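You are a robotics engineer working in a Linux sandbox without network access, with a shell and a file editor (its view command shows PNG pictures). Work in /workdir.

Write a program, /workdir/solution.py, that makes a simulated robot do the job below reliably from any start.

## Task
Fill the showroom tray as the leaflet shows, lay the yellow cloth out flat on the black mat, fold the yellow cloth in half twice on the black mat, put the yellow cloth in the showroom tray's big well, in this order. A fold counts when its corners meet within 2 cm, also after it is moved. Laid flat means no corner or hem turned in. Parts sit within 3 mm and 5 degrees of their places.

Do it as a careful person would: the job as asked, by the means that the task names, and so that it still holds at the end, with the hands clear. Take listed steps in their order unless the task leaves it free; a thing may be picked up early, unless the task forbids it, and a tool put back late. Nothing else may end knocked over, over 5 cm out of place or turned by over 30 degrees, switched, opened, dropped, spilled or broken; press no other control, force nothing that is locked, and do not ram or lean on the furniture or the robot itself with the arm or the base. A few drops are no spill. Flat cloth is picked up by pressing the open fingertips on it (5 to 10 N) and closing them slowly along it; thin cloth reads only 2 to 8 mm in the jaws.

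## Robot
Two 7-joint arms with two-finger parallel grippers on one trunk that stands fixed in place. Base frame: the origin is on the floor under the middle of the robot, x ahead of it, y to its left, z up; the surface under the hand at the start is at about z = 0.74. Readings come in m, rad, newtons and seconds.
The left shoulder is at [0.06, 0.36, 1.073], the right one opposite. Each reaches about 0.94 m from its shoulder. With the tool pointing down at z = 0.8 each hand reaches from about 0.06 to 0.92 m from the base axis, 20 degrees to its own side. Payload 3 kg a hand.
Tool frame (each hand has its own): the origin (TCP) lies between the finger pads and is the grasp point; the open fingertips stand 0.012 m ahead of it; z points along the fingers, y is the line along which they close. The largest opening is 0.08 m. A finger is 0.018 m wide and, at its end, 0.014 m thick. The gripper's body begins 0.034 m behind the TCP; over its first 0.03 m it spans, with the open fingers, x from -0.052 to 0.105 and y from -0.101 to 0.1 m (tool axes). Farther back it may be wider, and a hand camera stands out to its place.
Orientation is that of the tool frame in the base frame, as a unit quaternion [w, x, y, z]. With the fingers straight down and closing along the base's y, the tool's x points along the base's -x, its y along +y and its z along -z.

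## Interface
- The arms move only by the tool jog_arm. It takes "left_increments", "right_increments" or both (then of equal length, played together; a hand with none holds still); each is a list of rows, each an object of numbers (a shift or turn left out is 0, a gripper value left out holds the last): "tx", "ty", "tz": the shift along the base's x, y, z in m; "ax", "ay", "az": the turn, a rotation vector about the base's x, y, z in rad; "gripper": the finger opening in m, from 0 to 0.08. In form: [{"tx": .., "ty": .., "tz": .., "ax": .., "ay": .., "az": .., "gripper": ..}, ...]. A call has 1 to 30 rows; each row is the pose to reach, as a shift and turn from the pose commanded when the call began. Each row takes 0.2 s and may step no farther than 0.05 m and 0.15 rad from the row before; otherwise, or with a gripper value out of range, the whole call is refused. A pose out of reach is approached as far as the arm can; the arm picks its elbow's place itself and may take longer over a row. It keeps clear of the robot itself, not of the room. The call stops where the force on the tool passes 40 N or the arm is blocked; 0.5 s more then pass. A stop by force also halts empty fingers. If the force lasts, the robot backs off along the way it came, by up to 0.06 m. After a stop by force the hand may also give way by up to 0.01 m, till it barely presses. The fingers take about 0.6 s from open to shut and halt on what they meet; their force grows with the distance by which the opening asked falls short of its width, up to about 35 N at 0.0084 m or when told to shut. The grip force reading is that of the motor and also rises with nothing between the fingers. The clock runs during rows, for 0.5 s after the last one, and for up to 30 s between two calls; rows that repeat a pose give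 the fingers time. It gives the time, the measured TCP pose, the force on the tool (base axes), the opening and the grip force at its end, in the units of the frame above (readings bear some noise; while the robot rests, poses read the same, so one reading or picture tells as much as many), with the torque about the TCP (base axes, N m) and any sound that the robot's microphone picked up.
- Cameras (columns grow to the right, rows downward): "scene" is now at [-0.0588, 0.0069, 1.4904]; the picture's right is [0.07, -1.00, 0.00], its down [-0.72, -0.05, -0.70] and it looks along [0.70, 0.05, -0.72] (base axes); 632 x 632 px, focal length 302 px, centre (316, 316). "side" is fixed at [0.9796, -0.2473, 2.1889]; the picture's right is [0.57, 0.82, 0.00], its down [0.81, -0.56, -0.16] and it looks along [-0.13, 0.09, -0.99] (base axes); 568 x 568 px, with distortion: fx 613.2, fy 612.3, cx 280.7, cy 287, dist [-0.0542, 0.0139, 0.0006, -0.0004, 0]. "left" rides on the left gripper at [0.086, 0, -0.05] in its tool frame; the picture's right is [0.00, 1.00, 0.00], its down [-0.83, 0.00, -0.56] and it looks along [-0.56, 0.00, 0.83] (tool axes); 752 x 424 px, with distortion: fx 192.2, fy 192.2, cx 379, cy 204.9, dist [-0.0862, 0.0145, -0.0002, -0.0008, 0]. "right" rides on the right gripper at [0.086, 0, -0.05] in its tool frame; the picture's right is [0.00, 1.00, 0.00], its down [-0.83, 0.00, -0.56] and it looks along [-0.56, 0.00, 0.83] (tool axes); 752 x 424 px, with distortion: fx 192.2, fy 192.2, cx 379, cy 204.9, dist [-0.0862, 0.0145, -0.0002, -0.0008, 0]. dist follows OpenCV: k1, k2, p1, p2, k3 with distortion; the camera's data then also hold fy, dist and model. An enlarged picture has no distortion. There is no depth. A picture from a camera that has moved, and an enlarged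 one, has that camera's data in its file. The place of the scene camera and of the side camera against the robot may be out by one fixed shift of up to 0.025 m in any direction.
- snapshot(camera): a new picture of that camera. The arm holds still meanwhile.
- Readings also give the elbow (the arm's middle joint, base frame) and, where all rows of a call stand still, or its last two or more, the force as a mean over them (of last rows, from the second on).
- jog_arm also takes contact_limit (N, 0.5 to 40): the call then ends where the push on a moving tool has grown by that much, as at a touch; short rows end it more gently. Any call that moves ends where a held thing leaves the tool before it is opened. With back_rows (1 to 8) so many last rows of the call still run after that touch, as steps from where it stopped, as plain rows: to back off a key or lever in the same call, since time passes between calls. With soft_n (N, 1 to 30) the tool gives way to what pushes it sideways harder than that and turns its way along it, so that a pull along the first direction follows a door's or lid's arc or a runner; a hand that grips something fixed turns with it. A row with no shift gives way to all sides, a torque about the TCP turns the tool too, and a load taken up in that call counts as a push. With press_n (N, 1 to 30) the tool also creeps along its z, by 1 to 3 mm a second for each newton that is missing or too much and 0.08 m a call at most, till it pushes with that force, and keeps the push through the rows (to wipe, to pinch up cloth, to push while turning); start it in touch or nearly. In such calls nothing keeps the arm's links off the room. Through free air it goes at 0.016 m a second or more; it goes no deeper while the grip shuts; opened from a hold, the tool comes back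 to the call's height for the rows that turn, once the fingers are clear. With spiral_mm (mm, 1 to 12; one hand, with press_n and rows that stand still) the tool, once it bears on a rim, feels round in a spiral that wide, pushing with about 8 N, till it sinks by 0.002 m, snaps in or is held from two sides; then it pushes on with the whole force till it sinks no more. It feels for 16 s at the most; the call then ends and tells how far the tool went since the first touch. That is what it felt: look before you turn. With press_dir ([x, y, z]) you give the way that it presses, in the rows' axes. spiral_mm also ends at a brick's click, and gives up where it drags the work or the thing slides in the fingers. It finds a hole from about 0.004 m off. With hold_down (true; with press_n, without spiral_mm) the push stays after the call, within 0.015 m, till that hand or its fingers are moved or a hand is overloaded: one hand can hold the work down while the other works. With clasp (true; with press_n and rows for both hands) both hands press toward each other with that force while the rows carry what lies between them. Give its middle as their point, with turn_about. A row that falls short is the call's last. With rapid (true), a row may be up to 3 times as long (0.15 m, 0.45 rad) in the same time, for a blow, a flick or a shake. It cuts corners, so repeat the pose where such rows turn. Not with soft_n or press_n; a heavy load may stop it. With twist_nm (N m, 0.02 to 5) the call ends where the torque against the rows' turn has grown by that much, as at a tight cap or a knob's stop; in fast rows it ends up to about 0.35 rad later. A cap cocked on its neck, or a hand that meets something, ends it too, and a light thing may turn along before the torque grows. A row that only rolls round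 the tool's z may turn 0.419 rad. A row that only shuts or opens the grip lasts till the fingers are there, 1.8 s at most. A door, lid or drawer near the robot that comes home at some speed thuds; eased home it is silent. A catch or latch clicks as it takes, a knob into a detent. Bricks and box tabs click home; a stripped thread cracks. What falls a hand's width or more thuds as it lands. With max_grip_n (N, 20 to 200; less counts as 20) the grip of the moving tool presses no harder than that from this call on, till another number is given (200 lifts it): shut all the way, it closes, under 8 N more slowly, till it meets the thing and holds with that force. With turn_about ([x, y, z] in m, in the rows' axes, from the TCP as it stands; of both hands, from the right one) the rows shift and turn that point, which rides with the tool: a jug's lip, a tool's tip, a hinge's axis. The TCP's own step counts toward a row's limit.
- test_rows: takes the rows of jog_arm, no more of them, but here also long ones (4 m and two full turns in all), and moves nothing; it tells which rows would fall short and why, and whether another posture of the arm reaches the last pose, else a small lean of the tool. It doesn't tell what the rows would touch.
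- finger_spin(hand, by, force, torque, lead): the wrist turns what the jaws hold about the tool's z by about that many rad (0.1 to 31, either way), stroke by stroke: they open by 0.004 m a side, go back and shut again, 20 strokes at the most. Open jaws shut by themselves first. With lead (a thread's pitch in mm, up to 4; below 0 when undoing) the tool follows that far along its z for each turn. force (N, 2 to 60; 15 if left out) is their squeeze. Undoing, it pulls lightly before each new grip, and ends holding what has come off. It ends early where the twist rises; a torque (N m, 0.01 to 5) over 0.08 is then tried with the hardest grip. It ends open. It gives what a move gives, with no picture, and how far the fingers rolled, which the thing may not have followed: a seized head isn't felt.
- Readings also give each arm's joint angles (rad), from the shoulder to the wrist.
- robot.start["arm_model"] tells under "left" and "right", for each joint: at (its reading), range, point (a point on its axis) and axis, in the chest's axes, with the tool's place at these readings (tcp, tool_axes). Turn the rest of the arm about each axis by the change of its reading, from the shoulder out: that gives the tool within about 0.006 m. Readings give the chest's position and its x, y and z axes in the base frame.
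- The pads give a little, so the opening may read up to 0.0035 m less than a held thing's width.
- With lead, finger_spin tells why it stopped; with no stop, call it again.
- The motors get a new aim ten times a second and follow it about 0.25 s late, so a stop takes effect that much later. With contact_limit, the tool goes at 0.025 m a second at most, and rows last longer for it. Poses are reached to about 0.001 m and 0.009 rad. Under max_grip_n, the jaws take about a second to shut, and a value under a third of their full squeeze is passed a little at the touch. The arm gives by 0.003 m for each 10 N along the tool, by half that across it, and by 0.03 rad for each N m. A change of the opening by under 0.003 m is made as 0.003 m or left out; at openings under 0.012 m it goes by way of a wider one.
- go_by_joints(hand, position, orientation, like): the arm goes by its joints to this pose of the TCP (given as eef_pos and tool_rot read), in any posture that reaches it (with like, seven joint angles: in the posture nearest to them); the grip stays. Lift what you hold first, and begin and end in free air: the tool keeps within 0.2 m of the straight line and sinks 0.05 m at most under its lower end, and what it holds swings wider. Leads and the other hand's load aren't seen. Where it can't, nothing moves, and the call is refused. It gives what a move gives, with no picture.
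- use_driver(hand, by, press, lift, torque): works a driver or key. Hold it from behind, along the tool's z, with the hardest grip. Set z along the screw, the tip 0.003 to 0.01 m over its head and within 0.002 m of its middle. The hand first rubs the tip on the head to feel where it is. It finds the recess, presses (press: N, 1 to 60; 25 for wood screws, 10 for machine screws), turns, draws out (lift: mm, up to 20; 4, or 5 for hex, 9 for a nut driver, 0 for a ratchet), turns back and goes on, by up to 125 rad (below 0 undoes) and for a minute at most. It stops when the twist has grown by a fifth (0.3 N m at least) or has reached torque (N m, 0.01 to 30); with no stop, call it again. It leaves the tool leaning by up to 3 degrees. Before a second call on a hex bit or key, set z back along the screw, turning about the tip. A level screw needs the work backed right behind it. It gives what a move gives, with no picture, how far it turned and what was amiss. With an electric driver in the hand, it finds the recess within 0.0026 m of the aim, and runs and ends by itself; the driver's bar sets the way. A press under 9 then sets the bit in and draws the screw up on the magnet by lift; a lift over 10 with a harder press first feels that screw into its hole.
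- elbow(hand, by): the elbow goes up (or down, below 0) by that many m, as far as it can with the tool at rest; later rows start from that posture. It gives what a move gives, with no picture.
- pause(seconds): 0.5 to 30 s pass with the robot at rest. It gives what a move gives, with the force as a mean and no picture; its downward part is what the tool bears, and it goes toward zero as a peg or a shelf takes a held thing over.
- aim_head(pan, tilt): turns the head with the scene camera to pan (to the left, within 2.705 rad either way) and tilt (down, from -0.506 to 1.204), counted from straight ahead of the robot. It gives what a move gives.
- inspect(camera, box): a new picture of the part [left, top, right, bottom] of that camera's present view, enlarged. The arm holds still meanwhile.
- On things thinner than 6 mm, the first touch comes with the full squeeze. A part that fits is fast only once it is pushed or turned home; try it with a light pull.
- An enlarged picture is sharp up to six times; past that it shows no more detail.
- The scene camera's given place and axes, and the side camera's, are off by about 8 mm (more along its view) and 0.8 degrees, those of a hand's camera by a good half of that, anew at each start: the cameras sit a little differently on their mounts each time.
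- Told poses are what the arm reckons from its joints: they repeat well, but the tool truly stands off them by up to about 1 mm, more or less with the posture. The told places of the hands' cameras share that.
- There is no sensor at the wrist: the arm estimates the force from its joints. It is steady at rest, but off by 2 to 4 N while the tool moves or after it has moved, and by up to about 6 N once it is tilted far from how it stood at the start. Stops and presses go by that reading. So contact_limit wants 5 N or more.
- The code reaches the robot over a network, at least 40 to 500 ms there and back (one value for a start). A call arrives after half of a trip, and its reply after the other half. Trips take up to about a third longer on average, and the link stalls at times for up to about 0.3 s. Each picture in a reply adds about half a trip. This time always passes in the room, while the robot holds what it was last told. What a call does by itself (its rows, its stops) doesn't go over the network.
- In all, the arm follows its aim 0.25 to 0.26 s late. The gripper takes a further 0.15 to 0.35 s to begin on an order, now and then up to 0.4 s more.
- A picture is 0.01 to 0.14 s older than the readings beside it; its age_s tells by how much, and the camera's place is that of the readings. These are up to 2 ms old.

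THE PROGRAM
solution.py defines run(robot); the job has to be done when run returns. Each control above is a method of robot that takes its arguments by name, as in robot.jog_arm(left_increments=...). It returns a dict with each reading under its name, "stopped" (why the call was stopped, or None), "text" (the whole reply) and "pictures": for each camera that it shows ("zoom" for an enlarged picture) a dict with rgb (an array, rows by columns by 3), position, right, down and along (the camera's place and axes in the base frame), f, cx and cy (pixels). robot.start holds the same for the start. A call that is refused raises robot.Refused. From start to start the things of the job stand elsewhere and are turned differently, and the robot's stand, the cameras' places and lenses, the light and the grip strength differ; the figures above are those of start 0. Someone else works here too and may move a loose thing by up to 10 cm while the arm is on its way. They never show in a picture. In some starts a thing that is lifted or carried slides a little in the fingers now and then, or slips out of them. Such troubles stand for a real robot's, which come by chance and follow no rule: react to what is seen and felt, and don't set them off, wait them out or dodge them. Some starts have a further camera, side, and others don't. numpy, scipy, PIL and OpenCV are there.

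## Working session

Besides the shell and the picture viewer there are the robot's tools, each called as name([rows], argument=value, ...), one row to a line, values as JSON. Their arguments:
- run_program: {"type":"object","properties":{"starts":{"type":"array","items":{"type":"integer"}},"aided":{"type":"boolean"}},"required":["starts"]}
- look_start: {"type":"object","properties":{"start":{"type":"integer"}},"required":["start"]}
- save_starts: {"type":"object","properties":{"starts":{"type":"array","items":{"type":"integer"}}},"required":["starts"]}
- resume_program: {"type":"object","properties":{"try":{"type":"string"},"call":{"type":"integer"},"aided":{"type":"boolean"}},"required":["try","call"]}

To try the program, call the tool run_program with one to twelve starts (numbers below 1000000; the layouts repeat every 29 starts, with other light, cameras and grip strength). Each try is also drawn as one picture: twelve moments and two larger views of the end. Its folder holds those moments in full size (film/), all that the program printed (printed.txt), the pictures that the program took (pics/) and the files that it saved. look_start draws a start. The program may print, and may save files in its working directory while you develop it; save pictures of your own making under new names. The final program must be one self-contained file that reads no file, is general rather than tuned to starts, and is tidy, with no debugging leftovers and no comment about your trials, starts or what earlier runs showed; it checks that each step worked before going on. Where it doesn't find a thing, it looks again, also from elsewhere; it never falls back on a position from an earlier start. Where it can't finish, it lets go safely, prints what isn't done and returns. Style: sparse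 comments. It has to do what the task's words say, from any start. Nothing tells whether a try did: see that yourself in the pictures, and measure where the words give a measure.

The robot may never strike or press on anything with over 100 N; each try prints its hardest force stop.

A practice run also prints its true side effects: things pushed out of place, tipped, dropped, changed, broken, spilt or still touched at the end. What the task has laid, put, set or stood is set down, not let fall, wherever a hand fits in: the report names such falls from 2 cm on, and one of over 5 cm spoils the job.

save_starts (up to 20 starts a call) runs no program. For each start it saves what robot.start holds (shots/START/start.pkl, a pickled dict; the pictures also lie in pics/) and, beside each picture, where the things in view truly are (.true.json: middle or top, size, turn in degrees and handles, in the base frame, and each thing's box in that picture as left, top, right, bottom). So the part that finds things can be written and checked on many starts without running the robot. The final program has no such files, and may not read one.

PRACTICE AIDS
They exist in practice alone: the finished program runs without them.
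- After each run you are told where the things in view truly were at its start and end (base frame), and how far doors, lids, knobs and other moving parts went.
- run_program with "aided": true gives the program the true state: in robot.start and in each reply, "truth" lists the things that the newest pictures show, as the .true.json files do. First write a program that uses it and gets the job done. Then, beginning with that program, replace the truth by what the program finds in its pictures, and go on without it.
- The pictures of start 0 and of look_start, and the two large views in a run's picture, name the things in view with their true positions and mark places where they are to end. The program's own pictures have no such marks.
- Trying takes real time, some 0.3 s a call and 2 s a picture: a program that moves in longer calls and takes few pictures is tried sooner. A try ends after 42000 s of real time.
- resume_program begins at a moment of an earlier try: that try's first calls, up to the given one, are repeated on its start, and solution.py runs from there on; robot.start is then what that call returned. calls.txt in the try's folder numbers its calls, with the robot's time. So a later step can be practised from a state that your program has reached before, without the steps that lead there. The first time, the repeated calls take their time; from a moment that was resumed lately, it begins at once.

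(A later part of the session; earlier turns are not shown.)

```bash
cd /workdir && cat src/a_core.py
```

```text
"""Fill the showroom tray, lay the cloth flat, fold it twice and put it in the big well."""
import collections
import copy
import itertools
import math

import cv2
import numpy as np
from scipy import ndimage, optimize
from scipy.spatial.transform import Rotation

UP = np.array([0.0, 0.0, 1.0])
TIP = 0.012


class Trouble(Exception):
    """A step failed and could not be made good."""


def norm(v):
    return float(np.linalg.norm(v))


def unit(v):
    return np.asarray(v, float) / max(norm(v), 1e-12)


def wrap(a, period=2 * math.pi):
    return (a + period / 2) % period - period / 2


def heading(v):
    return math.atan2(v[1], v[0])


def along(a):
    return np.array([math.cos(a), math.sin(a)])


def perp(v):
    return np.array([-v[1], v[0]])


def at(xy, z):
    return np.array([xy[0], xy[1], z], float)


def lattice(*axes):
    return np.array(list(itertools.product(*axes)), float)


def rot_z(a):
    c, s = math.cos(a), math.sin(a)
    return np.array([[c, -s, 0], [s, c, 0], [0, 0, 1.0]])


def rot_vec(v):
    return cv2.Rodrigues(np.asarray(v, float))[0]


def tool_rot(angles):
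    """Yaw of the camera side, pitch of the fingers toward that side, roll along the jaws."""
    euler = np.reshape(angles, (-1, 3)) * [1, -1, 1] + [0, 0, math.pi]
    return Rotation.from_euler('ZYX', euler).as_matrix().reshape(*np.shape(angles), 3)


def row_count(change, speed):
    return max(1, math.ceil(max(norm(change[:3]) / (0.2 * speed), np.abs(change[3:]).sum() / 0.135)))


def moved(pose, shift, up=0.0):
    return pose + np.r_[shift, up, 0, 0, 0]


def raised(pose, by):
    return moved(pose, (0, 0), by)


def level(pose, z):
    return raised(pose, z - pose[2])


def tool_angles(rot, near_yaw):
    yaw = math.atan2(rot[1, 0], rot[0, 0])
    return np.array([near_yaw + wrap(yaw - near_yaw), math.asin(np.clip(rot[2, 0], -1, 1)),
                     math.atan2(-rot[2, 1], -rot[2, 2])])


# ---------------------------------------------------------------- arms

class Arm:
    def __init__(self, rig, name):
        self.rig, self.name = rig, name
        self.side = 1 if name == 'left' else -1
        model = rig.robot.start['arm_model'][name]
        points = np.array(model['point'])
        self.shoulder = points[0] + rig.robot.start['chest position']
        self.stretch = norm(points[3] - points[0]) + norm(points[4] - points[3])
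        tool_z = np.array(model['tool_axes'])[:, 2]
        hand = np.array(model['tcp']) - points[5]
        self.hand_length = abs(float(hand @ tool_z))
        self.hand_offset = math.sqrt(hand @ hand - self.hand_length ** 2)
        self.angles = np.array([self.side * math.pi, 0, 0])
        self.opening = 0.08

    def read(self, key):
        return self.rig.last[f'{self.name}_{key}']

    @property
    def pos(self):
        return np.array(self.read('eef_pos'))

    @property
    def rot(self):
        w, x, y, z = self.read('tool_rot')
        return Rotation.from_quat([x, y, z, w]).as_matrix()

    @property
    def width(self):
        return self.read('grip_width')

    @property
    def pose(self):
        return np.r_[self.pos, self.angles]

    @property
    def lost(self):
        """Whether the last move ended because the held thing left this hand."""
        reason = self.rig.last['stopped'] or ''
        return 'left the tool' in reason and f'{self.name} hand' in reason

    def azimuth(self, p):
        out = np.asarray(p)[..., :2] - self.shoulder[:2]
        return np.arctan2(out[..., 1], out[..., 0])

    def wrist(self, poses):
        axis = tool_rot(poses[..., 3:])[..., 2]
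        back = poses[..., :3] - self.hand_length * axis
        out = back - self.shoulder
        out = out - (out * axis).sum(-1, keepdims=True) * axis
        return back - self.hand_offset * out / np.linalg.norm(out, axis=-1, keepdims=True)

    def slack(self, poses):
        """Reach to spare at these poses (position and angles), in m; below 0 also past the wrist's range."""
        poses = np.asarray(poses, float)
        turn = self.side * (poses[..., 3] - self.azimuth(poses))
        spare = self.stretch - np.linalg.norm(self.wrist(poses) - self.shoulder, axis=-1)
        return np.where((turn < -0.35) | (turn > 5.0), -1.0, spare)

    def unwrap(self, poses):
        """The same poses, their yaws turned into the wrist's range."""
        poses = np.array(poses, float)
        azimuth = self.azimuth(poses)
        poses[..., 3] = azimuth + self.side * ((self.side * (poses[..., 3] - azimuth) + 0.8) % (2 * math.pi) - 0.8)
        return poses

    def settle(self, pose):
        """Go to a pose in free air by the joints, into the plain elbow-up posture."""
        p, angles, azimuth = pose[:3], pose[3:], self.azimuth(pose)
        x, y, z, w = Rotation.from_matrix(tool_rot(angles)).as_quat()
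        like = [-self.side * azimuth, 0.6, 0, 1.6, 0, 1.0, self.side * (angles[0] - azimuth) - math.pi]
        reply = self.rig.robot.go_by_joints(hand=self.name, position=[float(v) for v in p],
                                            orientation=[w, x, y, z], like=[float(v) for v in like])
        self.angles = np.array(angles, float)
        self.rig.note(reply)

    def go(self, *stops, **options):
        return self.rig.go({self: stops}, **options)

    def grip(self, opening, rows=3, **options):
        self.opening = opening
        return self.rig.jog({self: [{'gripper': opening}] * rows}, **options)


class Rig:
    def __init__(self, robot):
        self.robot = robot
        self.last = robot.start
        self.left, self.right = Arm(self, 'left'), Arm(self, 'right')
        self.arms = (self.left, self.right)
        self.note(robot.start)
        self.head = Camera(self, 'scene')
        for arm in self.arms:
            arm.camera = Camera(self, arm.name, arm)

    def note(self, reply):
        self.last = reply
        for arm in self.arms:
            arm.angles = tool_angles(arm.rot, arm.angles[0])
        return reply

    def other(self, arm):
        return self.left if arm is self.right else self.right

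    def jog(self, rows, **options):
        return self.note(self.robot.jog_arm(**{f'{a.name}_increments': r for a, r in rows.items()}, **options))

    def pause(self, seconds):
        self.note(self.robot.pause(seconds=seconds))

    def go(self, stops, speed=0.22, opening=None, **options):
        """Move each arm through its poses, in step with the other; tell whether they got there."""
        for arm in stops:
            if arm.read('elbow')[2] < arm.shoulder[2] - 0.1:
                self.note(self.robot.elbow(hand=arm.name, by=0.25))
        path = {arm: [arm.pose] for arm in stops}
        for ends in zip(*stops.values()):
            count = max(row_count(end - path[arm][-1], speed) for arm, end in zip(stops, ends))
            for arm, end in zip(stops, ends):
                path[arm] += list(np.linspace(path[arm][-1], end, count + 1)[1:])
        total = len(next(iter(path.values()))) - 1
        done = 0
        while done < total:
            count = min(30, total - done)
            while any(abs(path[a][done + k][3] - path[a][done][3]) > 2.6 for a in path for k in range(count + 1)):
                count -= 1
            rows = {arm: self.rows(arm, path[arm][done:done + count + 1], opening) for arm in path}
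            reply = self.jog(rows, **options)
            if reply['stopped'] or 'out of reach' in reply['text']:
                return False
            done += count
        return True

    @staticmethod
    def rows(arm, poses, opening):
        p0, r0 = arm.pos, arm.rot
        shift_lag = poses[0][:3] - p0
        turn_lag = Rotation.from_matrix(tool_rot(poses[0][3:]) @ r0.T).as_rotvec()
        if opening is not None:
            arm.opening = opening
        rows = []
        for k, pose in enumerate(poses[1:], 1):
            caught = min(1.0, k * 0.004 / max(norm(shift_lag), 1e-9), k * 0.01 / max(norm(turn_lag), 1e-9))
            shift = pose[:3] - p0 - (1 - caught) * shift_lag
            turn = Rotation.from_matrix(tool_rot(pose[3:]) @ r0.T @ rot_vec((caught - 1) * turn_lag)).as_rotvec()
            row = dict(zip(('tx', 'ty', 'tz', 'ax', 'ay', 'az'), map(float, np.r_[shift, turn])))
            if opening is not None:
                row['gripper'] = float(opening)
            rows.append(row)
        return rows


# ---------------------------------------------------------------- cameras

class View:
    """One picture; its camera's told place is corrected by that camera's mount error."""

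    def __init__(self, data, camera):
        self.rgb, self.camera = data['rgb'], camera
        self.told_pos = np.array(data['position'], float)
        u, _, vt = np.linalg.svd(np.array([data['right'], data['down'], data['along']], float).T)
        self.told_rot = u @ vt
        self.focal = np.array([data['f'], data.get('fy', data['f'])])
        self.centre = np.array([data['cx'], data['cy']]) - 0.5
        self.dist = np.array(data['dist'], float) if 'dist' in data else None
        self.size = np.array(self.rgb.shape[1::-1])
        self.hands = {arm.name: (arm.pos, arm.rot, arm.width) for arm in camera.rig.arms}
        self.tints = {}

    def pose(self):
        mount = self.camera.mount
        return self.told_pos + self.told_rot @ mount[:3], self.told_rot @ rot_vec(mount[3:])

    @property
    def eye(self):
        return self.pose()[0]

    def project(self, points):
        pos, rot = self.pose()
        q = (np.asarray(points, float) - pos) @ rot
        xy = q[..., :2] / np.maximum(q[..., 2:], 1e-3)
        if self.dist is not None:
            k1, k2, p1, p2, k3 = self.dist
            x, y = xy[..., 0], xy[..., 1]
            r2 = x * x + y * y
            k = 1 + r2 * (k1 + r2 * (k2 + r2 * k3))
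            xy = np.stack([x * k + 2 * p1 * x * y + p2 * (r2 + 2 * x * x),
                           y * k + p1 * (r2 + 2 * y * y) + 2 * p2 * x * y], -1)
        return xy * self.focal + self.centre

    def rays(self, pixels):
        pixels = np.asarray(pixels, float)
        xy = ((pixels - self.centre) / self.focal).reshape(-1, 1, 2)
        if self.dist is not None:
            xy = cv2.undistortPointsIter(xy, np.eye(3), self.dist, None, None,
                                         (cv2.TERM_CRITERIA_COUNT, 30, 0))
        return (np.c_[xy.reshape(-1, 2), np.ones(len(xy))] @ self.pose()[1].T).reshape(*pixels.shape[:-1], 3)

    def on_plane(self, pixels, z):
        pos, rays = self.eye, self.rays(pixels)
        return pos + rays * (z - pos[2]) / rays[..., 2:]

    def sees(self, pixels, margin=0):
        return np.all((pixels >= margin) & (pixels <= self.size - 1 - margin), -1)


class Camera:
    def __init__(self, rig, name, arm=None):
        self.rig, self.name, self.arm = rig, name, arm
        self.mount = np.zeros(6)
        self.gain = np.ones(3)
        pictures = rig.robot.start['pictures']
        self.whole = View(pictures[name], self) if name in pictures else None

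    def snap(self):
        self.whole = View(self.rig.robot.snapshot(camera=self.name)['pictures'][self.name], self)
        return self.whole

    def expected(self):
        """The last whole view, moved to where the camera is now."""
        view = copy.copy(self.whole or self.snap())
        if self.arm:
            pos, rot, _ = view.hands[self.name]
            turn = self.arm.rot @ rot.T
            view.told_pos, view.told_rot = self.arm.pos + turn @ (view.told_pos - pos), turn @ view.told_rot
        return view

    def zoom(self, points):
        """An enlarged picture that holds these points."""
        view = self.expected()
        pixels = np.clip(view.project(np.reshape(points, (-1, 3))), 0, view.size)
        half = np.maximum(np.ptp(pixels, axis=0) / 2, view.size / 14)
        middle = np.clip((pixels.max(0) + pixels.min(0)) / 2, view.size / 14, view.size * 13 / 14)
        box = np.r_[np.maximum(middle - half, 0), np.minimum(middle + half, view.size)]
        reply = self.rig.robot.inspect(camera=self.name, box=[int(v) for v in box])
        return View(reply['pictures']['zoom'], self)


def cube(centre, half):
    return np.asarray(centre) + np.array(list(itertools.product((-1, 1), repeat=3))) * half
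```

```bash
cd /workdir && cat src/c_room.py src/f_main.py; cat dev/mk.sh dev/v.py dev/u4.py dev/addbase.py dev/r.sh
```

```text
# ---------------------------------------------------------------- what is where, and ways through it

STOCK = [(PACK, colour) for colour in ORDER] + [(WATCH, colour) for colour in ORDER] + \
    [(CHARGER, 'blue')] * 4 + [(BOTTLE, 'sky')]
LENS_PLACE = np.array([0.086, 0, -0.05])
LENS_AXIS = np.array([-0.56, 0, 0.83])
LEAFLET_END, WALL = 0.45, -0.32


def walls(centre, half, radius, height):
    points = skin((*half, 0), radius)
    return np.unique(points[rim_distance(points[:, :2], half, radius) > -0.001], axis=0) + at(centre, height)


TRAY_SKIN = np.concatenate([lattice(np.linspace(-0.087, 0.25, 21), np.linspace(-0.168, 0.088, 16), [0]),
                            walls((0, 0), (0.087, 0.089), 0, 0.02), walls(RINGS[4], (0.017, 0.017), 0.017, 0.013),
                            *(walls(slot, (0.014, 0.022), 0, 0.013) for slot in SLOTS.values())])

# low and high corners of the boxes that make up one half of the hand, in its own frame
BODY = np.array([[[-0.052, 0, -0.126], [0.034, 0.101, -0.034]], [[0, 0, -0.086], [0.105, 0.028, -0.034]],
                 [[-0.058, 0, -0.24], [0.058, 0.058, -0.105]]])
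FINGER = np.array([[[-0.009, 0, -0.002], [0.009, 0.015, TIP]], [[-0.0105, 0, -0.016], [0.0105, 0.02, -0.002]],
                   [[-0.0105, 0, -0.034], [0.0105, 0.028, -0.016]]])
BODY_CORNERS = np.concatenate([lattice(box[:, 0], box[1, 1] * np.array([-1, 1]), box[:, 2]) for box in BODY])


def box_gap(points, low, high):
    gaps = [np.maximum(low[k] - points[..., k], points[..., k] - high[k]) for k in range(3)]
    return np.maximum(np.maximum(gaps[0], gaps[1]), gaps[2])


class Room:
    def __init__(self, rig):
        self.rig = rig
        self.table = 0.74
        self.tray = self.leaflet = self.mat = None
        self.parts, self.fronts = [], []

    # -- free space

    @property
    def front(self):
        """How far ahead the table begins."""
        return float(np.median(self.fronts or [self.mat.pos[0] - MAT.half[0] - 0.04]))

    def off_mat(self, xy):
        return rim_distance((xy - self.mat.pos[:2]) @ self.mat.rot[:2, :2], MAT.half, 0)

    def off_tray(self, xy):
        return rim_distance((xy - self.tray.pos[:2]) @ self.tray.rot[:2, :2] - PLATE_MIDDLE, PLATE_HALF, 0)

    def floor(self, xy):
        return self.table + TRAY_FLOOR * (self.off_tray(xy) < 0)

    def clearance(self, points):
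        """How far these points keep from the table, and from the leaflet and the wall by the tray."""
        gap = points[..., 2] - self.table - 0.002
        if self.fronts:
            gap = np.maximum(gap, self.front - 0.01 - points[..., 0])
        if self.leaflet:
            foot, normal = self.leaflet
            side = points[..., 1] - foot[1]
            gap = np.min([gap, np.maximum((points - foot) @ normal, side - LEAFLET_END), side - WALL], axis=0)
        return gap

    def gaps(self, arm, poses, opening, parts, load=None):
        """For each pose, how far the hand and its load keep from each of the parts, and (None) from the rest."""
        poses = np.asarray(poses, float).reshape(-1, 6)
        rots, wrist = tool_rot(poses[:, 3:]), arm.wrist(poses)
        corners = poses[:, None, :3] + BODY_CORNERS @ rots.transpose(0, 2, 1)
        rest = np.minimum(self.clearance(corners).min(1), self.clearance(wrist) - 0.07) - 0.005
        skins = {part: part.world(part.kind.skin) for part in parts}
        skins[None] = self.tray.world(TRAY_SKIN) if self.tray else np.zeros((1, 3))
        low, high = poses[:, :3].min(0) - [0.25, 0.25, 0.12], poses[:, :3].max(0) + 0.25
        gaps = {}
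        for owner, points in skins.items():
            points = points[((points > low) & (points < high)).all(1)]
            local = ((points - poses[:, None, :3]) @ rots).astype(np.float32)
            gap = np.linalg.norm(points[::4] - wrist[:, None], axis=-1).min(1, initial=1) - 0.07
            if load:
                gap = np.minimum(gap, box_gap((local - load.pos) @ load.rot, -load.kind.half, load.kind.half).min(1, initial=1))
            local[..., 1] = np.abs(local[..., 1])
            for box in np.r_[BODY, FINGER + [0, opening / 2, 0]].astype(np.float32):
                wide = 0.003 * bool(owner and owner.kind.tall and box[0, 2] < -0.05)
                gap = np.minimum(gap, box_gap(local, *box).min(1, initial=1) - wide)
            gaps[owner] = gap
        gaps[None] = np.minimum(gaps[None], rest)
        return gaps

    def gap(self, arm, poses, opening, parts=None, load=None):
        apart = np.linalg.norm(np.reshape(poses, (-1, 6))[:, :2] - self.rig.other(arm).pos[:2], axis=1) - 0.24
        return np.min([apart, *self.gaps(arm, poses, opening, self.parts if parts is None else parts, load).values()], axis=0)

    def route(self, arm, start, end, heights, *shape):
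        """Stops from over the start to over the end, at the first of these heights that has a free way."""
        vias = lattice(np.arange(0.55, 0.9, 0.05), (start[1] + end[1]) / 2 + np.arange(-0.25, 0.26, 0.05), [0])[:, :2]
        detour = np.linalg.norm(vias - start[:2], axis=1) + np.linalg.norm(vias - end[:2], axis=1)
        for z in heights:
            a, b = level(start, z), level(end, z)
            ways = [[a, b]]
            for via in vias[np.argsort(detour)][:25]:
                ways += [[a, np.r_[via, z, (a[3:] + b[3:]) / 2], b], [a, np.r_[via, a[2:]], np.r_[via, b[2:]], b]]
            needed = min(0.008, self.gap(arm, [a, b], *shape).min() - 0.001)
            spare = min(0.008, arm.slack([a, b]).min() - 0.002)
            if needed < 0.001:
                continue
            for way in ways:
                poses = np.concatenate([np.linspace(p, q, 1 + row_count(q - p, 0.05)) for p, q in zip(way, way[1:])])
                if arm.slack(poses).min() >= spare and all(self.gap(arm, some, *shape).min() >= needed
                                                           for some in (poses[::5], poses)):
                    return way
        return None

    def travel(self, arm, end, opening=None):
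        """Take the empty hand over everything to this pose."""
        self.untwist(arm)
        z = max(min(arm.pos[2], end[2]), self.table + 0.11)
        way = self.route(arm, arm.pose, end, (z, z + 0.05, z + 0.1), opening or arm.opening)
        if way is None:
            return False
        if arm.pos[2] < way[0][2] - 0.002:
            if not arm.go(way[0]):
                return False
        return arm.go(*way[1:-1], *([way[-1]] if end[2] < way[-1][2] - 0.002 else []), end, opening=opening)

    def untwist(self, arm):
        """Bring a shoulder or wrist that has wound itself up back into the plain posture."""
        joints = arm.read('joint angles')
        if abs(joints[2]) > 1.2 or abs(joints[4]) > 1.6 or arm.angles[1] > 1:
            high = level(arm.pose, max(arm.pos[2], self.table + 0.24))
            arm.go(high)
            high[:2], high[4:] = arm.shoulder[:2] + 0.62 * along(arm.azimuth(high)), 0
            try:
                arm.settle(high)
            except self.rig.robot.Refused:
                pass

    def berth(self, arm):
        return np.array([0.6, 0.55 if arm.side > 0 else self.tray.pos[1] - 0.06, self.table + 0.24])

    def park(self, arm):
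        end = np.r_[self.berth(arm), 0, 0, 0]
        end[3] = arm.azimuth(end) + arm.side * np.clip(arm.side * (arm.angles[0] - arm.azimuth(arm.pos)), 0, 4.5)
        if norm(arm.pos - end[:3]) > 0.02:
            self.travel(arm, end)

    # -- looking

    def aim(self, arm, target, eyes, opening=None, yaws=np.arange(24) * math.pi / 12):
        """Put the hand's camera at the first of these places from which it can face the target."""
        for eye in eyes:
            angles = lattice(yaws, (0, 0.2, 0.4, 0.6, 0.75), [0])
            rots = tool_rot(angles)
            poses = arm.unwrap(np.c_[eye - rots @ LENS_PLACE, angles])
            off = np.arccos(np.clip(rots @ LENS_AXIS @ unit(target - eye), -1, 1))
            good = (off < 0.3) & (arm.slack(poses) > 0.012) & (poses[:, 2] > self.table + 0.1) & \
                (self.gap(arm, poses, 0.08) > 0.008)
            cost = np.where(good, off + 0.15 * np.abs(poses[:, 3] - arm.angles[0]), np.inf)
            if good.any() and self.travel(arm, poses[np.argmin(cost)], opening):
                return True
        return False

    def look_down(self, arm, spot, half, over=0.3 * UP):
        target = at(spot, self.table)
        back = at(unit(arm.shoulder[:2] - target[:2]), 0)
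        if self.aim(arm, target, [target + over + back * d for d in (0, 0.05, 0.1, 0.18, 0.26)], opening=0.08):
            return [arm.camera.zoom(cube(target, [half, half, 0]))]
        return []

    def find_tray(self):
        """Find the tray, and from several sides of it the right camera's mount error."""
        rig, arm = self.rig, self.rig.right
        balance(rig.head.whole or rig.head.snap())
        self.park(rig.left)
        for spot in ((0.74, -0.33), (0.72, -0.15), (0.6, -0.4), (0.7, 0.05)):
            self.aim(arm, at(spot, self.table), [at(spot, self.table + 0.32) - [0.1, 0, 0]])
            balance(arm.camera.snap())
            self.tray = find_tray(arm.camera.whole, self.table, tray_kind(FLOORS.values()))
            if self.tray:
                break
        else:
            raise Trouble('the tray was not found')
        self.tray.pos[2] = self.table + TRAY_FLOOR
        self.leaflet = self.tray.world([0.255, 0, 0]), self.tray.rot @ [-0.9, 0, 0.44]
        views = [arm.camera.whole]
        self.tray.pos[2] = self.touch(arm, self.tray.world([0, -0.02, 0]), self.tray.yaw - math.pi / 2)
        self.table = self.tray.pos[2] - TRAY_FLOOR
        for marks, turn, out in ((FLOORS, 0, 0.03), (LABELS, 0, 0.04), (LABELS, -1, 0.06), (FLOORS, -1, 0.12),
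                                 (FLOORS, -2, 0.12), (FLOORS, -2, -0.01), (FLOORS, -3, 0.1), (LABELS, -3, 0.06)):
            row, yaw = self.tray.world([mark[0] for mark in marks.values()]).reshape(-1, 3), self.tray.yaw + turn * QUARTER
            eye = row.mean(0) + at(out * along(yaw), 0.18)
            if self.aim(arm, row.mean(0), [eye - [back, 0, 0] for back in (0, 0.02, 0.05)], yaws=yaw + np.array([0, -0.3, 0.3])):
                views.append(arm.camera.zoom(row + cube([0, 0, 0], 0.012)[:, None]))
        self.tray.kind = tray_kind([*FLOORS.values(), *LABELS.values()])
        fit([self.tray], views, cameras=[arm.camera], reaches=(0.012, 0.012, 0.008, 0.005, 0.003, 0.002, 0.001, 0.001))
        if self.tray.support < 0.7:
            raise Trouble('the tray could not be measured')

    def follow_tray(self, riders):
        """Measure the tray again; if it has slid, the riders go along with it."""
        arm, old = self.rig.right, copy.copy(self.tray)
        covered = {(part.kind, part.colour) for part in self.parts if self.off_tray(part.pos[:2]) < 0}
        seen = copy.copy(old)
        seen.kind = tray_kind([PLATE] + [marks[colour] for kind, marks in ((WATCH, FLOORS), (PACK, LABELS))
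                                         for colour in ORDER if (kind, colour) not in covered])
        views = self.look_down(arm, old.world(at(PLATE_MIDDLE, 0))[:2], 0.18)
        fit([seen], views, self.parts, reaches=(0.012, 0.008, 0.005, 0.003, 0.002, 0.001))
        if seen.support < 0.5:
            seen = find_tray(arm.camera.snap(), self.table, seen.kind)
            if seen is None:
                return
            seen.pos[2] = old.pos[2]
            fit([seen], views, reaches=(0.005, 0.003, 0.002, 0.001))
        note('tray', seen, old)
        if np.linalg.norm(seen.world(PLATE[0]) - old.world(PLATE[0]), axis=1).max() > 0.0028:
            for thing in [self.tray, *riders]:
                thing.pos, thing.rot = seen.world((thing.pos - old.pos) @ old.rot), seen.rot @ old.rot.T @ thing.rot

    def touch(self, arm, spot, yaw):
        """The height of the surface at this spot, by feel."""
        pose = arm.unwrap(np.r_[spot + (TIP + 0.035) * UP, yaw, 0, 0])
        self.travel(arm, pose, 0.04)
        arm.go(raised(pose, -0.027), speed=0.025, contact_limit=6)
        for _ in range(3):
            before = arm.pos[2]
            arm.grip(0.04, rows=6, press_n=6)
            if before - arm.pos[2] < 0.002:
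                break
        height = arm.pos[2] - TIP
        arm.go(raised(pose, 0.05), opening=0.08)
        return height

    def find_leaflet(self):
        arm, views = self.rig.right, []
        for side in (-0.1, 0.02, -0.04, 0.1):
            if self.aim(arm, self.tray.world([0.1, side, 0]), [self.tray.world([0.1, side, 0.28])],
                        yaws=self.tray.yaw + np.array([-1.3, 1.3])):
                views.append(arm.camera.snap())
            found = len(views) > 1 and find_leaflet(views[-2:], self.tray, self.table)
            if found:
                self.leaflet = found
                return

    def survey(self, wanted, near=()):
        """Find the wanted parts afresh: near these places, then beside the tray, then all over the table."""
        origin = self.tray.pos[:2]
        rounds = [[xy + side for xy in near for side in ((0.04, 0.03), (-0.04, -0.03))],
                  origin + [(0.17, 0.17), (0.15, 0.32), (0.05, 0.34), (-0.05, 0.33), (-0.03, 0.17)],
                  origin + [(0.07, 0.2), (0, 0), (0.17, -0.02), (0.07, -0.12), (0, 0.46), (0.18, 0.44), (0.1, 0.6)]]
        wanted, views, spots = list(wanted), [], []
        for stops in rounds:
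            for spot in stops:
                views += self.look_over(spot)
                spots.append(spot)
            for kind, colour in dict.fromkeys(wanted * bool(views)):
                box = np.min(spots, axis=0) - 0.13, np.max(spots, axis=0) + 0.13
                for part in find_parts(kind, colour, views, self.floor, box, self.parts, wanted.count((kind, colour))):
                    if part.fallen or part.support < 0.55 or \
                            sum(view.sees(view.project(part.world(kind.skin))).all() for view in views) < 1 + kind.tall:
                        close = [view for over in ((0.06, 0, 0.26), (-0.06, 0.07, 0.26), (-0.06, -0.07, 0.26))
                                 for view in self.look_over(part.pos[:2], 0.08, np.array(over))]
                        views, box = views + close, (part.pos[:2] - 0.03, part.pos[:2] + 0.03)
                        part = next(iter(find_parts(kind, colour, close or views, self.floor, box, self.parts)), None)
                    if part:
                        if part.fallen and kind is PACK:
                            label_up(views, part)
                        self.parts.append(part)
                        wanted.remove((kind, colour))
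            if not wanted:
                break
        for part in self.parts:
            seen = copy.copy(part)
            fit([seen], views, [other for other in self.parts if other is not part], reaches=(0.003, 0.002, 0.001))
            if seen.support > 0.5 and not part.placed:
                part.pos, part.rot = seen.pos, seen.rot
        return wanted

    def look_over(self, spot, half=0.11, over=0.3 * UP):
        """A view from above, by the right hand where it gets there."""
        for arm in self.rig.arms[::-1]:
            if norm(spot - arm.shoulder[:2]) < 0.93:
                self.park(self.rig.other(arm))
                views = self.look_down(arm, spot, half, over)
                if views:
                    return views
        return []

    def calibrate(self):
        """Find the mount errors of the head's and the left hand's cameras from the parts."""
        rig = self.rig
        middle = np.mean([part.pos for part in self.parts], axis=0)
        self.park(rig.right)
        calibrate(rig.head, [rig.head.zoom([part.pos + cube([0, 0, 0], 0.04) for part in self.parts])],
                  self.parts, self.floor)
        views = []
        target = at(middle[:2] + [-0.02, 0.06], self.table)
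        for offset in ((-0.1, 0.1, 0.24), (0.02, 0.2, 0.22), (0, 0.04, 0.26)):
            back = at(unit(rig.left.shoulder[:2] - target[:2]), 0)
            if self.aim(rig.left, target, [target + offset + back * d for d in (0, 0.04, 0.08, 0.14)]):
                if not views:
                    balance(rig.left.camera.snap())
                views.append(rig.left.camera.zoom(cube(target, [0.12, 0.12, 0])))
        if views:
            calibrate(rig.left.camera, views, self.parts, self.floor)
        self.park(rig.left)

    def find_mat(self):
        rig, area = self.rig, self.tray.world([0.1, 0.57, -TRAY_FLOOR])
        self.mat = find_mat([rig.head.zoom(cube(area, [0.3, 0.35, 0]))], self.tray, self.table)
        if self.mat is None and self.look_down(rig.left, area[:2], 0.3):
            self.mat = find_mat([rig.left.camera.snap()], self.tray, self.table)
        if self.mat is None:
            raise Trouble('the mat was not found')


# ---------------------------------------------------------------- the job

def fill_tray(room):
    room.find_tray()
    room.find_leaflet()
    missing = room.survey(STOCK)
    if missing:
        raise Trouble('not all parts were found')
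    room.calibrate()
    room.find_mat()
    Filler(room).fill()


def fold_cloth(room):
    Folder(room).finish()


def clear_hands(room):
    """Set down whatever is still held, and take both hands up and away."""
    for arm in room.rig.arms:
        if arm.opening == 0:
            arm.go(level(arm.pose, room.table + TIP), speed=0.025, contact_limit=7)
            arm.grip(min(arm.width + 0.012, 0.08))
        if arm.pos[2] < room.table + 0.15:
            arm.go(level(arm.pose, room.table + 0.16), speed=0.1)
    for arm in room.rig.arms * bool(room.tray):
        room.park(arm)


def run(robot):
    room = Room(Rig(robot))
    left = ['fill the showroom tray', 'lay the cloth flat, fold it twice and put it in the big well']
    try:
        for step in (fill_tray, fold_cloth):
            step(room)
            left.pop(0)
    except (Trouble, robot.Refused) as trouble:
        print(f"Not done: {'; '.join(left)} ({trouble})")
    clear_hands(room)
#!/bin/bash
cd /workdir; cat src/*.py dev/dbg.py dev/hooks.py dev/bases_data.py dev/res.py $(for j in $@; do echo dev/$j.py; done) > solution.py; python3 -m py_compile solution.py; date

def _no(self, *a): raise Trouble('undone')
Folder.spread = Folder.fetch = Folder.move = _no
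MOMENTS = {836: (170, (0.56, 0.124), True), 1254: (166, (0.556, 0.187), True), 1348: (165, (0.663, 0.218), False)}
def job(robot):
    base, where, folded = MOMENTS.get(min(MOMENTS, key=lambda t: abs(t - SPY[0].t))) if min(abs(t - SPY[0].t) for t in MOMENTS) < 3 else (164, (0.664, 0.109), False)
    room = resumed(robot, base); F = Folder(room); F.where = np.array(where); F.folds = 2; F.folded = folded
    F.finish()
    return 'done'
def run(robot): guarded(robot, job)

def _no(self, *a): raise Trouble('undone')
Folder.spread = Folder.fetch = _no
def job(robot):
    room = resumed(robot, 150); F = Folder(room); F.where = F.home; LIMIT[0] = 7
    F.finish(); return 'done'
def run(robot): guarded(robot, job)
import pickle,glob,json,numpy as np
exec(open('/workdir/dev/bases_data.py').read())
for f in glob.glob('/workdir/runs/*/base.pkl'):
    s=int(f.split('start')[1].split('/')[0]); b=pickle.load(open(f,'rb'))
    BASES[s]=json.loads(json.dumps(b,default=lambda a:np.asarray(a).tolist()))
open('/workdir/dev/bases_data.py','w').write('\nBASES = '+repr(BASES)+'\n'); print(list(BASES))
#!/bin/bash
cd /workdir; date; r=$(ls -d runs/* | tail -1); echo $r; grep -v 'as much as was asked' $r/log.txt | cut -c1-420; tail -n 1 $r/calls.txt; cp $r/sheet.png tmp/m1.png
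```

```bash
cd /workdir && python3 dev/addbase.py; ls runs/101_start179 runs/101_start179/pics | head -80; cat runs/101_start179/log.txt | cut -c1-300 | head -60; sed -n 40,52p runs/101_start179/calls.txt | cut -c1-300; cat dev/off.py; cat dev/m_cloth.py dev/res.py dev/hooks.py | head -220
```

```text
[70, 73, 65, 75, 68, 104, 102, 101, 105, 131, 125, 116, 123, 118, 119, 132, 141, 122, 151, 156, 152, 147, 150, 148, 155, 145, 157, 164, 163, 160, 158, 159, 161, 168, 165, 166, 169, 172, 170, 171, 167, 180, 177, 176, 174, 178, 173, 175]
runs/101_start179:
calls.txt
film
film.png
log.txt
pics
printed.txt
solution.py
views.pkl

runs/101_start179/pics:
000_left.json
000_left.png
000_right.json
000_right.png
000_scene.json
000_scene.png
000_side.json
000_side.png
003_right.json
003_right.png
014_zoom.json
014_zoom.png
016_zoom.json
016_zoom.png
019_zoom.json
019_zoom.png
021_zoom.json
021_zoom.png
023_zoom.json
023_zoom.png
026_zoom.json
026_zoom.png
028_zoom.json
028_zoom.png
031_zoom.json
031_zoom.png
035_right.json
035_right.png
037_right.json
037_right.png
039_zoom.json
039_zoom.png
042_zoom.json
042_zoom.png
044_zoom.json
044_zoom.png
046_zoom.json
046_zoom.png
048_zoom.json
048_zoom.png
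051_zoom.json
051_zoom.png
054_zoom.json
054_zoom.png
063_zoom.json
063_zoom.png
065_zoom.json
065_zoom.png
068_zoom.json
068_zoom.png
070_zoom.json
070_zoom.png
072_zoom.json
072_zoom.png
075_zoom.json
075_zoom.png
077_zoom.json
077_zoom.png
081_zoom.json
081_zoom.png
085_zoom.json
085_zoom.png
087_zoom.json
087_zoom.png
090_zoom.json
090_zoom.png
   [67.7] the right forearm leant on something, up to 48 N | stopped in row 8 (right hand): the arm was blocked (forearm on something outside); the commanded pose is now the measured one
Traceback (most recent call last):
  File "solution.py", line 2394, in guarded
    end = job(robot)
  File "solution.py", line 2485, in job
    rig = Rig(robot); room = Room(rig); fill_tray(room); LIMIT[0] = 70
                                        ~~~~~~~~~^^^^^^
  File "solution.py", line 2287, in fill_tray
    raise Trouble('not all parts were found')
<run_path>.Trouble: not all parts were found
40 52.1 s inspect
41 56.2 s jog_arm
42 56.2 s inspect
43 58.3 s jog_arm
44 58.3 s inspect
45 60.1 s jog_arm
46 62.8 s go_by_joints
47 67.7 s jog_arm
48 68.7 s jog_arm
49 72.3 s go_by_joints
50 77.1 s jog_arm
51 77.2 s inspect
52 81.8 s jog_arm
import json,glob,sys,pickle,os,time
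sys.path.insert(0,'/workdir')
for _f in sorted(glob.glob('/workdir/src/*.py')): exec(compile(open(_f).read(),_f,'exec'))
from dev.mont import mont
from dev.truth import things as true_things
np.set_printoptions(precision=4,suppress=True,linewidth=170)
class FakeCam:
    def __init__(s,name): s.name=name; s.mount=np.zeros(6); s.gain=np.ones(3); s.arm=None if name=='scene' else name
def unpack(d,cams):
    v=View.__new__(View); vars(v).update({k:x for k,x in d.items() if k not in('png','name','mount','gain')})
    v.rgb=cv2.imdecode(d['png'],1); v.tints={}
    v.camera=cams.setdefault(d['name'],FakeCam(d['name'])); v.saved=(d['mount'],d['gain']); v.camera.mount,v.camera.gain=d['mount'].copy(),d['gain'].copy(); return v
def views_of(run):
    cams={}
    return [(t,unpack(d,cams)) for t,d in pickle.load(open(f'/workdir/runs/{run}/views.pkl','rb'))],cams
def draw(v,things,crop=None):
    im=v.rgb[...,::-1].copy(); S=16
    for t in things:
        for pts in [e[0] for e in t.kind.edges]+t.kind.bodies[1:]:
            h=cv2.convexHull((v.project(t.world(pts))*S).astype(np.int32)); cv2.polylines(im,[h],True,(0,255,255),1,cv2.LINE_AA,4)
    c=cv2.findContours(hand_mask(v),0,1)[0]; cv2.drawContours(im,c,-1,(255,0,255),1)
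    return im
KINDS={'pack':PACK,'head':WATCH,'charger':CHARGER,'bottle':BOTTLE}
def truth_parts(ts):
    out=[]
    for t in ts:
        k=KINDS.get(t['name'].split()[-1])
        if k:
            p=np.array(t['centre']); 
            if t.get('tilt',0)==0 and abs(p[2]-0.74-k.half[2])<0.0011: p[2]=0.74+k.half[2]
            out.append(Thing(k,{CHARGER:'blue',BOTTLE:'sky'}.get(k,t['name'].split()[0]),p,math.radians(t['yaw'])))
    return out

def gaps4():
    c = SPY[0].own(); return np.round([norm(c[i] - c[j]) * 1000 for i, j in ((0, 1), (1, 2), (2, 3), (3, 0), (0, 2), (1, 3))]).astype(int)
_note = note
def note(tag, *a):
    if tag == 'look':
        o, F = a; c = SPY[0].cloth
        print('%.0f' % SPY[0].t, 'LOOK f%d' % F.folds, '%.0f%%' % (o.area / 0.000729), 'at', np.round(o.middle * 1000).astype(int), 'sides', np.round(o.sides * 1000).astype(int), 'diag', np.round(np.linalg.norm(o.corners[:2] - o.corners[2:], axis=1) * 1000).astype(int), 'dent %.0f bulge %.0f' % (o.dent * 1000, o.bulge * 1000), '| open', c['lies_open'], 'gaps', gaps4(), 'top', c['top_z'], *([np.round(SPY[0].own() * 1000).astype(int).tolist()] if F.folds else []))
        top('%d' % SPY[0].t, o); STUCK.append(SPY[0].t)
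        if len(STUCK) > 3 and STUCK[-1] == STUCK[-3]: raise Trouble('stuck')
        if len(STUCK) >= LIMIT[0]: raise Trouble('limit')
    elif tag == 'hanging':
        SHOTS.append(a[0].rgb[..., ::-1].copy()); sheet()
    elif tag == 'corner':
        v, near, c = a; im = v.rgb[..., ::-1].copy(); cv2.circle(im, tuple(int(x) for x in v.project(at(c, 0.744))), 6, (0, 0, 255), 2)
        SHOTS.append(im); sheet(); print('    corner', np.round(c * 1000), 'expected', np.round(near * 1000), np.round(SPY[0].own() * 1000).astype(int).tolist())
    elif tag == 'under':
        SHOTS.append(a[0].rgb[:, 164:588, ::-1].copy()); sheet(); print('    under %.2f' % a[1], gaps4())
    elif tag in ('shoved', 'open'):
        if 'trace' in globals(): trace(tag, a[0], a[0].rig.left.camera if tag == 'shoved' else a[0].rig.right.camera)
    elif tag == 'landed':
        LAND.append('%.0f:' % a[0] + ','.join('%.1f/%.1f' % (arm.read('ft_force')[2], 1000 * (arm.pos[2] - p[2])) for arm, p in a[1].items()))
    elif tag == 'pinched':
        print('    pinched', *a, '|', *LAND); LAND.clear()
    else: _note(tag, *a)
def wrapped(name):
    plain = getattr(Folder, name)
    def f(self, *a, **k):
        print('%.0f' % SPY[0].t, ' >', name, *[np.round(x, 3) for x in a if isinstance(x, np.ndarray)]); r = plain(self, *a, **k)
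        if STOP and name == STOP[0]: self.look(); raise Trouble('stop')
        return r
    setattr(Folder, name, f)
LAND = []; LIMIT = [32]; STOP = []; STUCK = []
for _n in ('spread', 'smooth', 'move', 'fetch', 'fold_once', 'fold_again', 'shove', 'stow'): wrapped(_n)

def resumed(robot, base):
    """A Room for a resumed try, from the truth and the mounts that the base try found."""
    import os
    first = pickle.load(open('/workdir/shots/%d/start.pkl' % (base % 29), 'rb')) if False else None
    for k, v in BASES[base]['start'].items(): robot.start.setdefault(k, v)
    robot.start.setdefault('pictures', {})
    rig = Rig(robot); room = Room(rig); B = BASES[base]
    for arm in rig.arms:
        j = arm.read('joint angles'); want = arm.azimuth(arm.pos) + arm.side * (j[6] + math.pi)
        arm.angles[0] = want + wrap(arm.angles[0] - want)
    for cam in (rig.head, rig.left.camera, rig.right.camera):
        cam.mount, cam.gain = map(np.array, B['cams'][cam.name])
    well = np.array(B['well']); room.tray = Thing(tray_kind([]), None, well); room.mat = Thing(MAT, None, well + [0.092, 0.575, -0.006])
    room.leaflet = np.array(B['leaflet'][0]), np.array(B['leaflet'][1])
    room.parts = [Thing(PACK, 'red', well, 0)]
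    room.parts = [g for step in Filler(room).steps for g in step]
    for p in room.parts: p.placed = p
    return room

VIEWS = []; SPY = []
def _hook(name):
    plain = getattr(Camera, name)
    def f(self, *a, **k):
        v = plain(self, *a, **k)
        import inspect as _i
        VIEWS.append((_i.stack()[1].function + '/' + _i.stack()[2].function + '@%.0f' % SPY[0].t, pack_view(v, SPY[0].things)))
        return v
    setattr(Camera, name, f)
_hook('snap'); _hook('zoom')
def true_of(part):
    c = [t for t in SPY[0].things if t['name'].endswith(part.kind.name) and (part.colour not in ORDER or t['name'].startswith(part.colour))]
    return min(c, key=lambda t: norm(np.array(t['centre']) - part.pos)) if c else None
def vs(part):
    t = true_of(part)
    if not t: return 'no truth s%.2f' % part.support
    return 'err %s yaw %.0f tilt %.0f/%s s%.2f' % (np.round((part.pos - t['centre']) * 1000, 1), 0 if part.kind.round else math.degrees(wrap(part.yaw - math.radians(t['yaw']))), math.degrees(math.acos(min(1, part.rot[2, 2]))), t.get('tilt'), part.support)
def note(tag, *a):
    t = '%.0f' % SPY[0].t
    if tag == 'move':
        m = a[0]
        print(t, 'MOVE', m.arm.name, m.part, m.part.pos[:2], 'yaw %.1f' % m.hands[0][1][3], 'pitch', m.hands[0][1][4], m.hands[1][1][4], '->', m.hands[1][1][:4])
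    elif tag == 'in hand':
        print(t, '  hand: shift', np.round((a[1].pos - a[0].pos) @ a[2].rot * 1000, 1), vs(a[1]), 'w', a[2].width, 'TRUE slide', true_of(a[0]) and np.round((true_of(a[0])['centre'] - a[0].pos) * 1000))
    elif tag == 'tray':
        w = [x for x in SPY[0].things if 'well' in x['name']]
        print(t, '  TRAY seen-old', np.round((a[0].pos - a[1].pos) * 1000, 1), 'yaw', round(a[0].yaw, 4), round(a[1].yaw, 4), 's%.2f' % a[0].support, 'seen-true', w and np.round((a[0].pos - w[0]['top']) * 1000, 1))
    elif tag == 'check':
        print(t, '  check', a[0], np.round(np.array(mismatch(*a)) * [1000, 57], 1), vs(a[0]))
    elif tag == 'set down':
        tr = true_of(a[0])
        print(t, '  down:', np.round(np.array(a[2]) * [1000, 57], 1), vs(a[0]), 'true-goal', tr and np.round((tr['centre'] - a[1].pos) * 1000, 1), tr and tr['yaw'])
    else:
        print(t, ' ', tag, *a)
def guarded(robot, job):
    import sys, traceback
    robot = Spy(robot); SPY.append(robot); out = sys.stdout; sys.stdout = open('log.txt', 'w', buffering=1); end = 'ok'
    try:
        end = job(robot)
    except Exception as e:
        traceback.print_exc(file=sys.stdout); end = repr(e)[:200]
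    sys.stdout = out; print(end)
    pickle.dump(VIEWS, open('views.pkl', 'wb'))
SHOTS = []
def shot(tag, room, c=None):
    c = room.mat.pos * [1, 0.5, 1] + [0, 0, 0.08] if c is None else c
    v = room.rig.head.zoom(cube(c, [0.2, 0.3, 0.14])); im = v.rgb[..., ::-1].copy()
    cv2.putText(im, '%s %.0f' % (tag, SPY[0].t), (5, 30), 0, 1.0, (0, 0, 255), 2); SHOTS.append(im); sheet()
    print('%.0f' % SPY[0].t, tag, np.round(SPY[0].own() * 1000).astype(int).tolist(), SPY[0].cloth['lies_open'], 'w', [a.width for a in room.rig.arms])
def top(tag, o, v=None):
    v = v or LAST[0]; c = o.middle; g = mesh(c - 0.22, c + 0.22, 0.0007)[::-1, ::-1]
    im = sample(v.rgb, v.project(np.dstack([g, np.full(g.shape[:2], 0.744)])))[..., ::-1].copy()
    f = lambda p: (int((c[1] + 0.22 - p[1]) / 0.0007), int((c[0] + 0.22 - p[0]) / 0.0007))
    for t in o.tips: cv2.line(im, f(t.pos), f(t.pos - 0.015 * t.inward), (0, 0, 255), 2); cv2.putText(im, '%.0f' % (t.merit * 10), f(t.pos - 0.025 * t.inward), 0, 0.7, (0, 0, 255), 2)
    for k, p in enumerate(SPY[0].own()): cv2.circle(im, f(p), 7, (255, 0, 0), 2)
    cv2.putText(im, '%s %.0f%%' % (tag, 100 * o.area / 0.0729), (5, 30), 0, 1.0, (0, 0, 255), 2); SHOTS.append(im); sheet()
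LAST = [None]
_oi = Outline.__init__
def _oi2(self, view, *a, **k): LAST[0] = view; _oi(self, view, *a, **k)
Outline.__init__ = _oi2
def sheet(w=250, cols=6):
    ims = []
    for i in SHOTS:
        k = w / max(i.shape[:2]); i = cv2.resize(i, None, fx=k, fy=k, interpolation=cv2.INTER_AREA)[:w, :w]
        ims.append(cv2.copyMakeBorder(i, 0, w - i.shape[0], 0, w - i.shape[1], 0))
    ims += [0 * ims[0]] * (-len(ims) % cols)
    cv2.imwrite('sheet.png', np.vstack([np.hstack(ims[k:k + cols]) for k in range(0, len(ims), cols)]))
```

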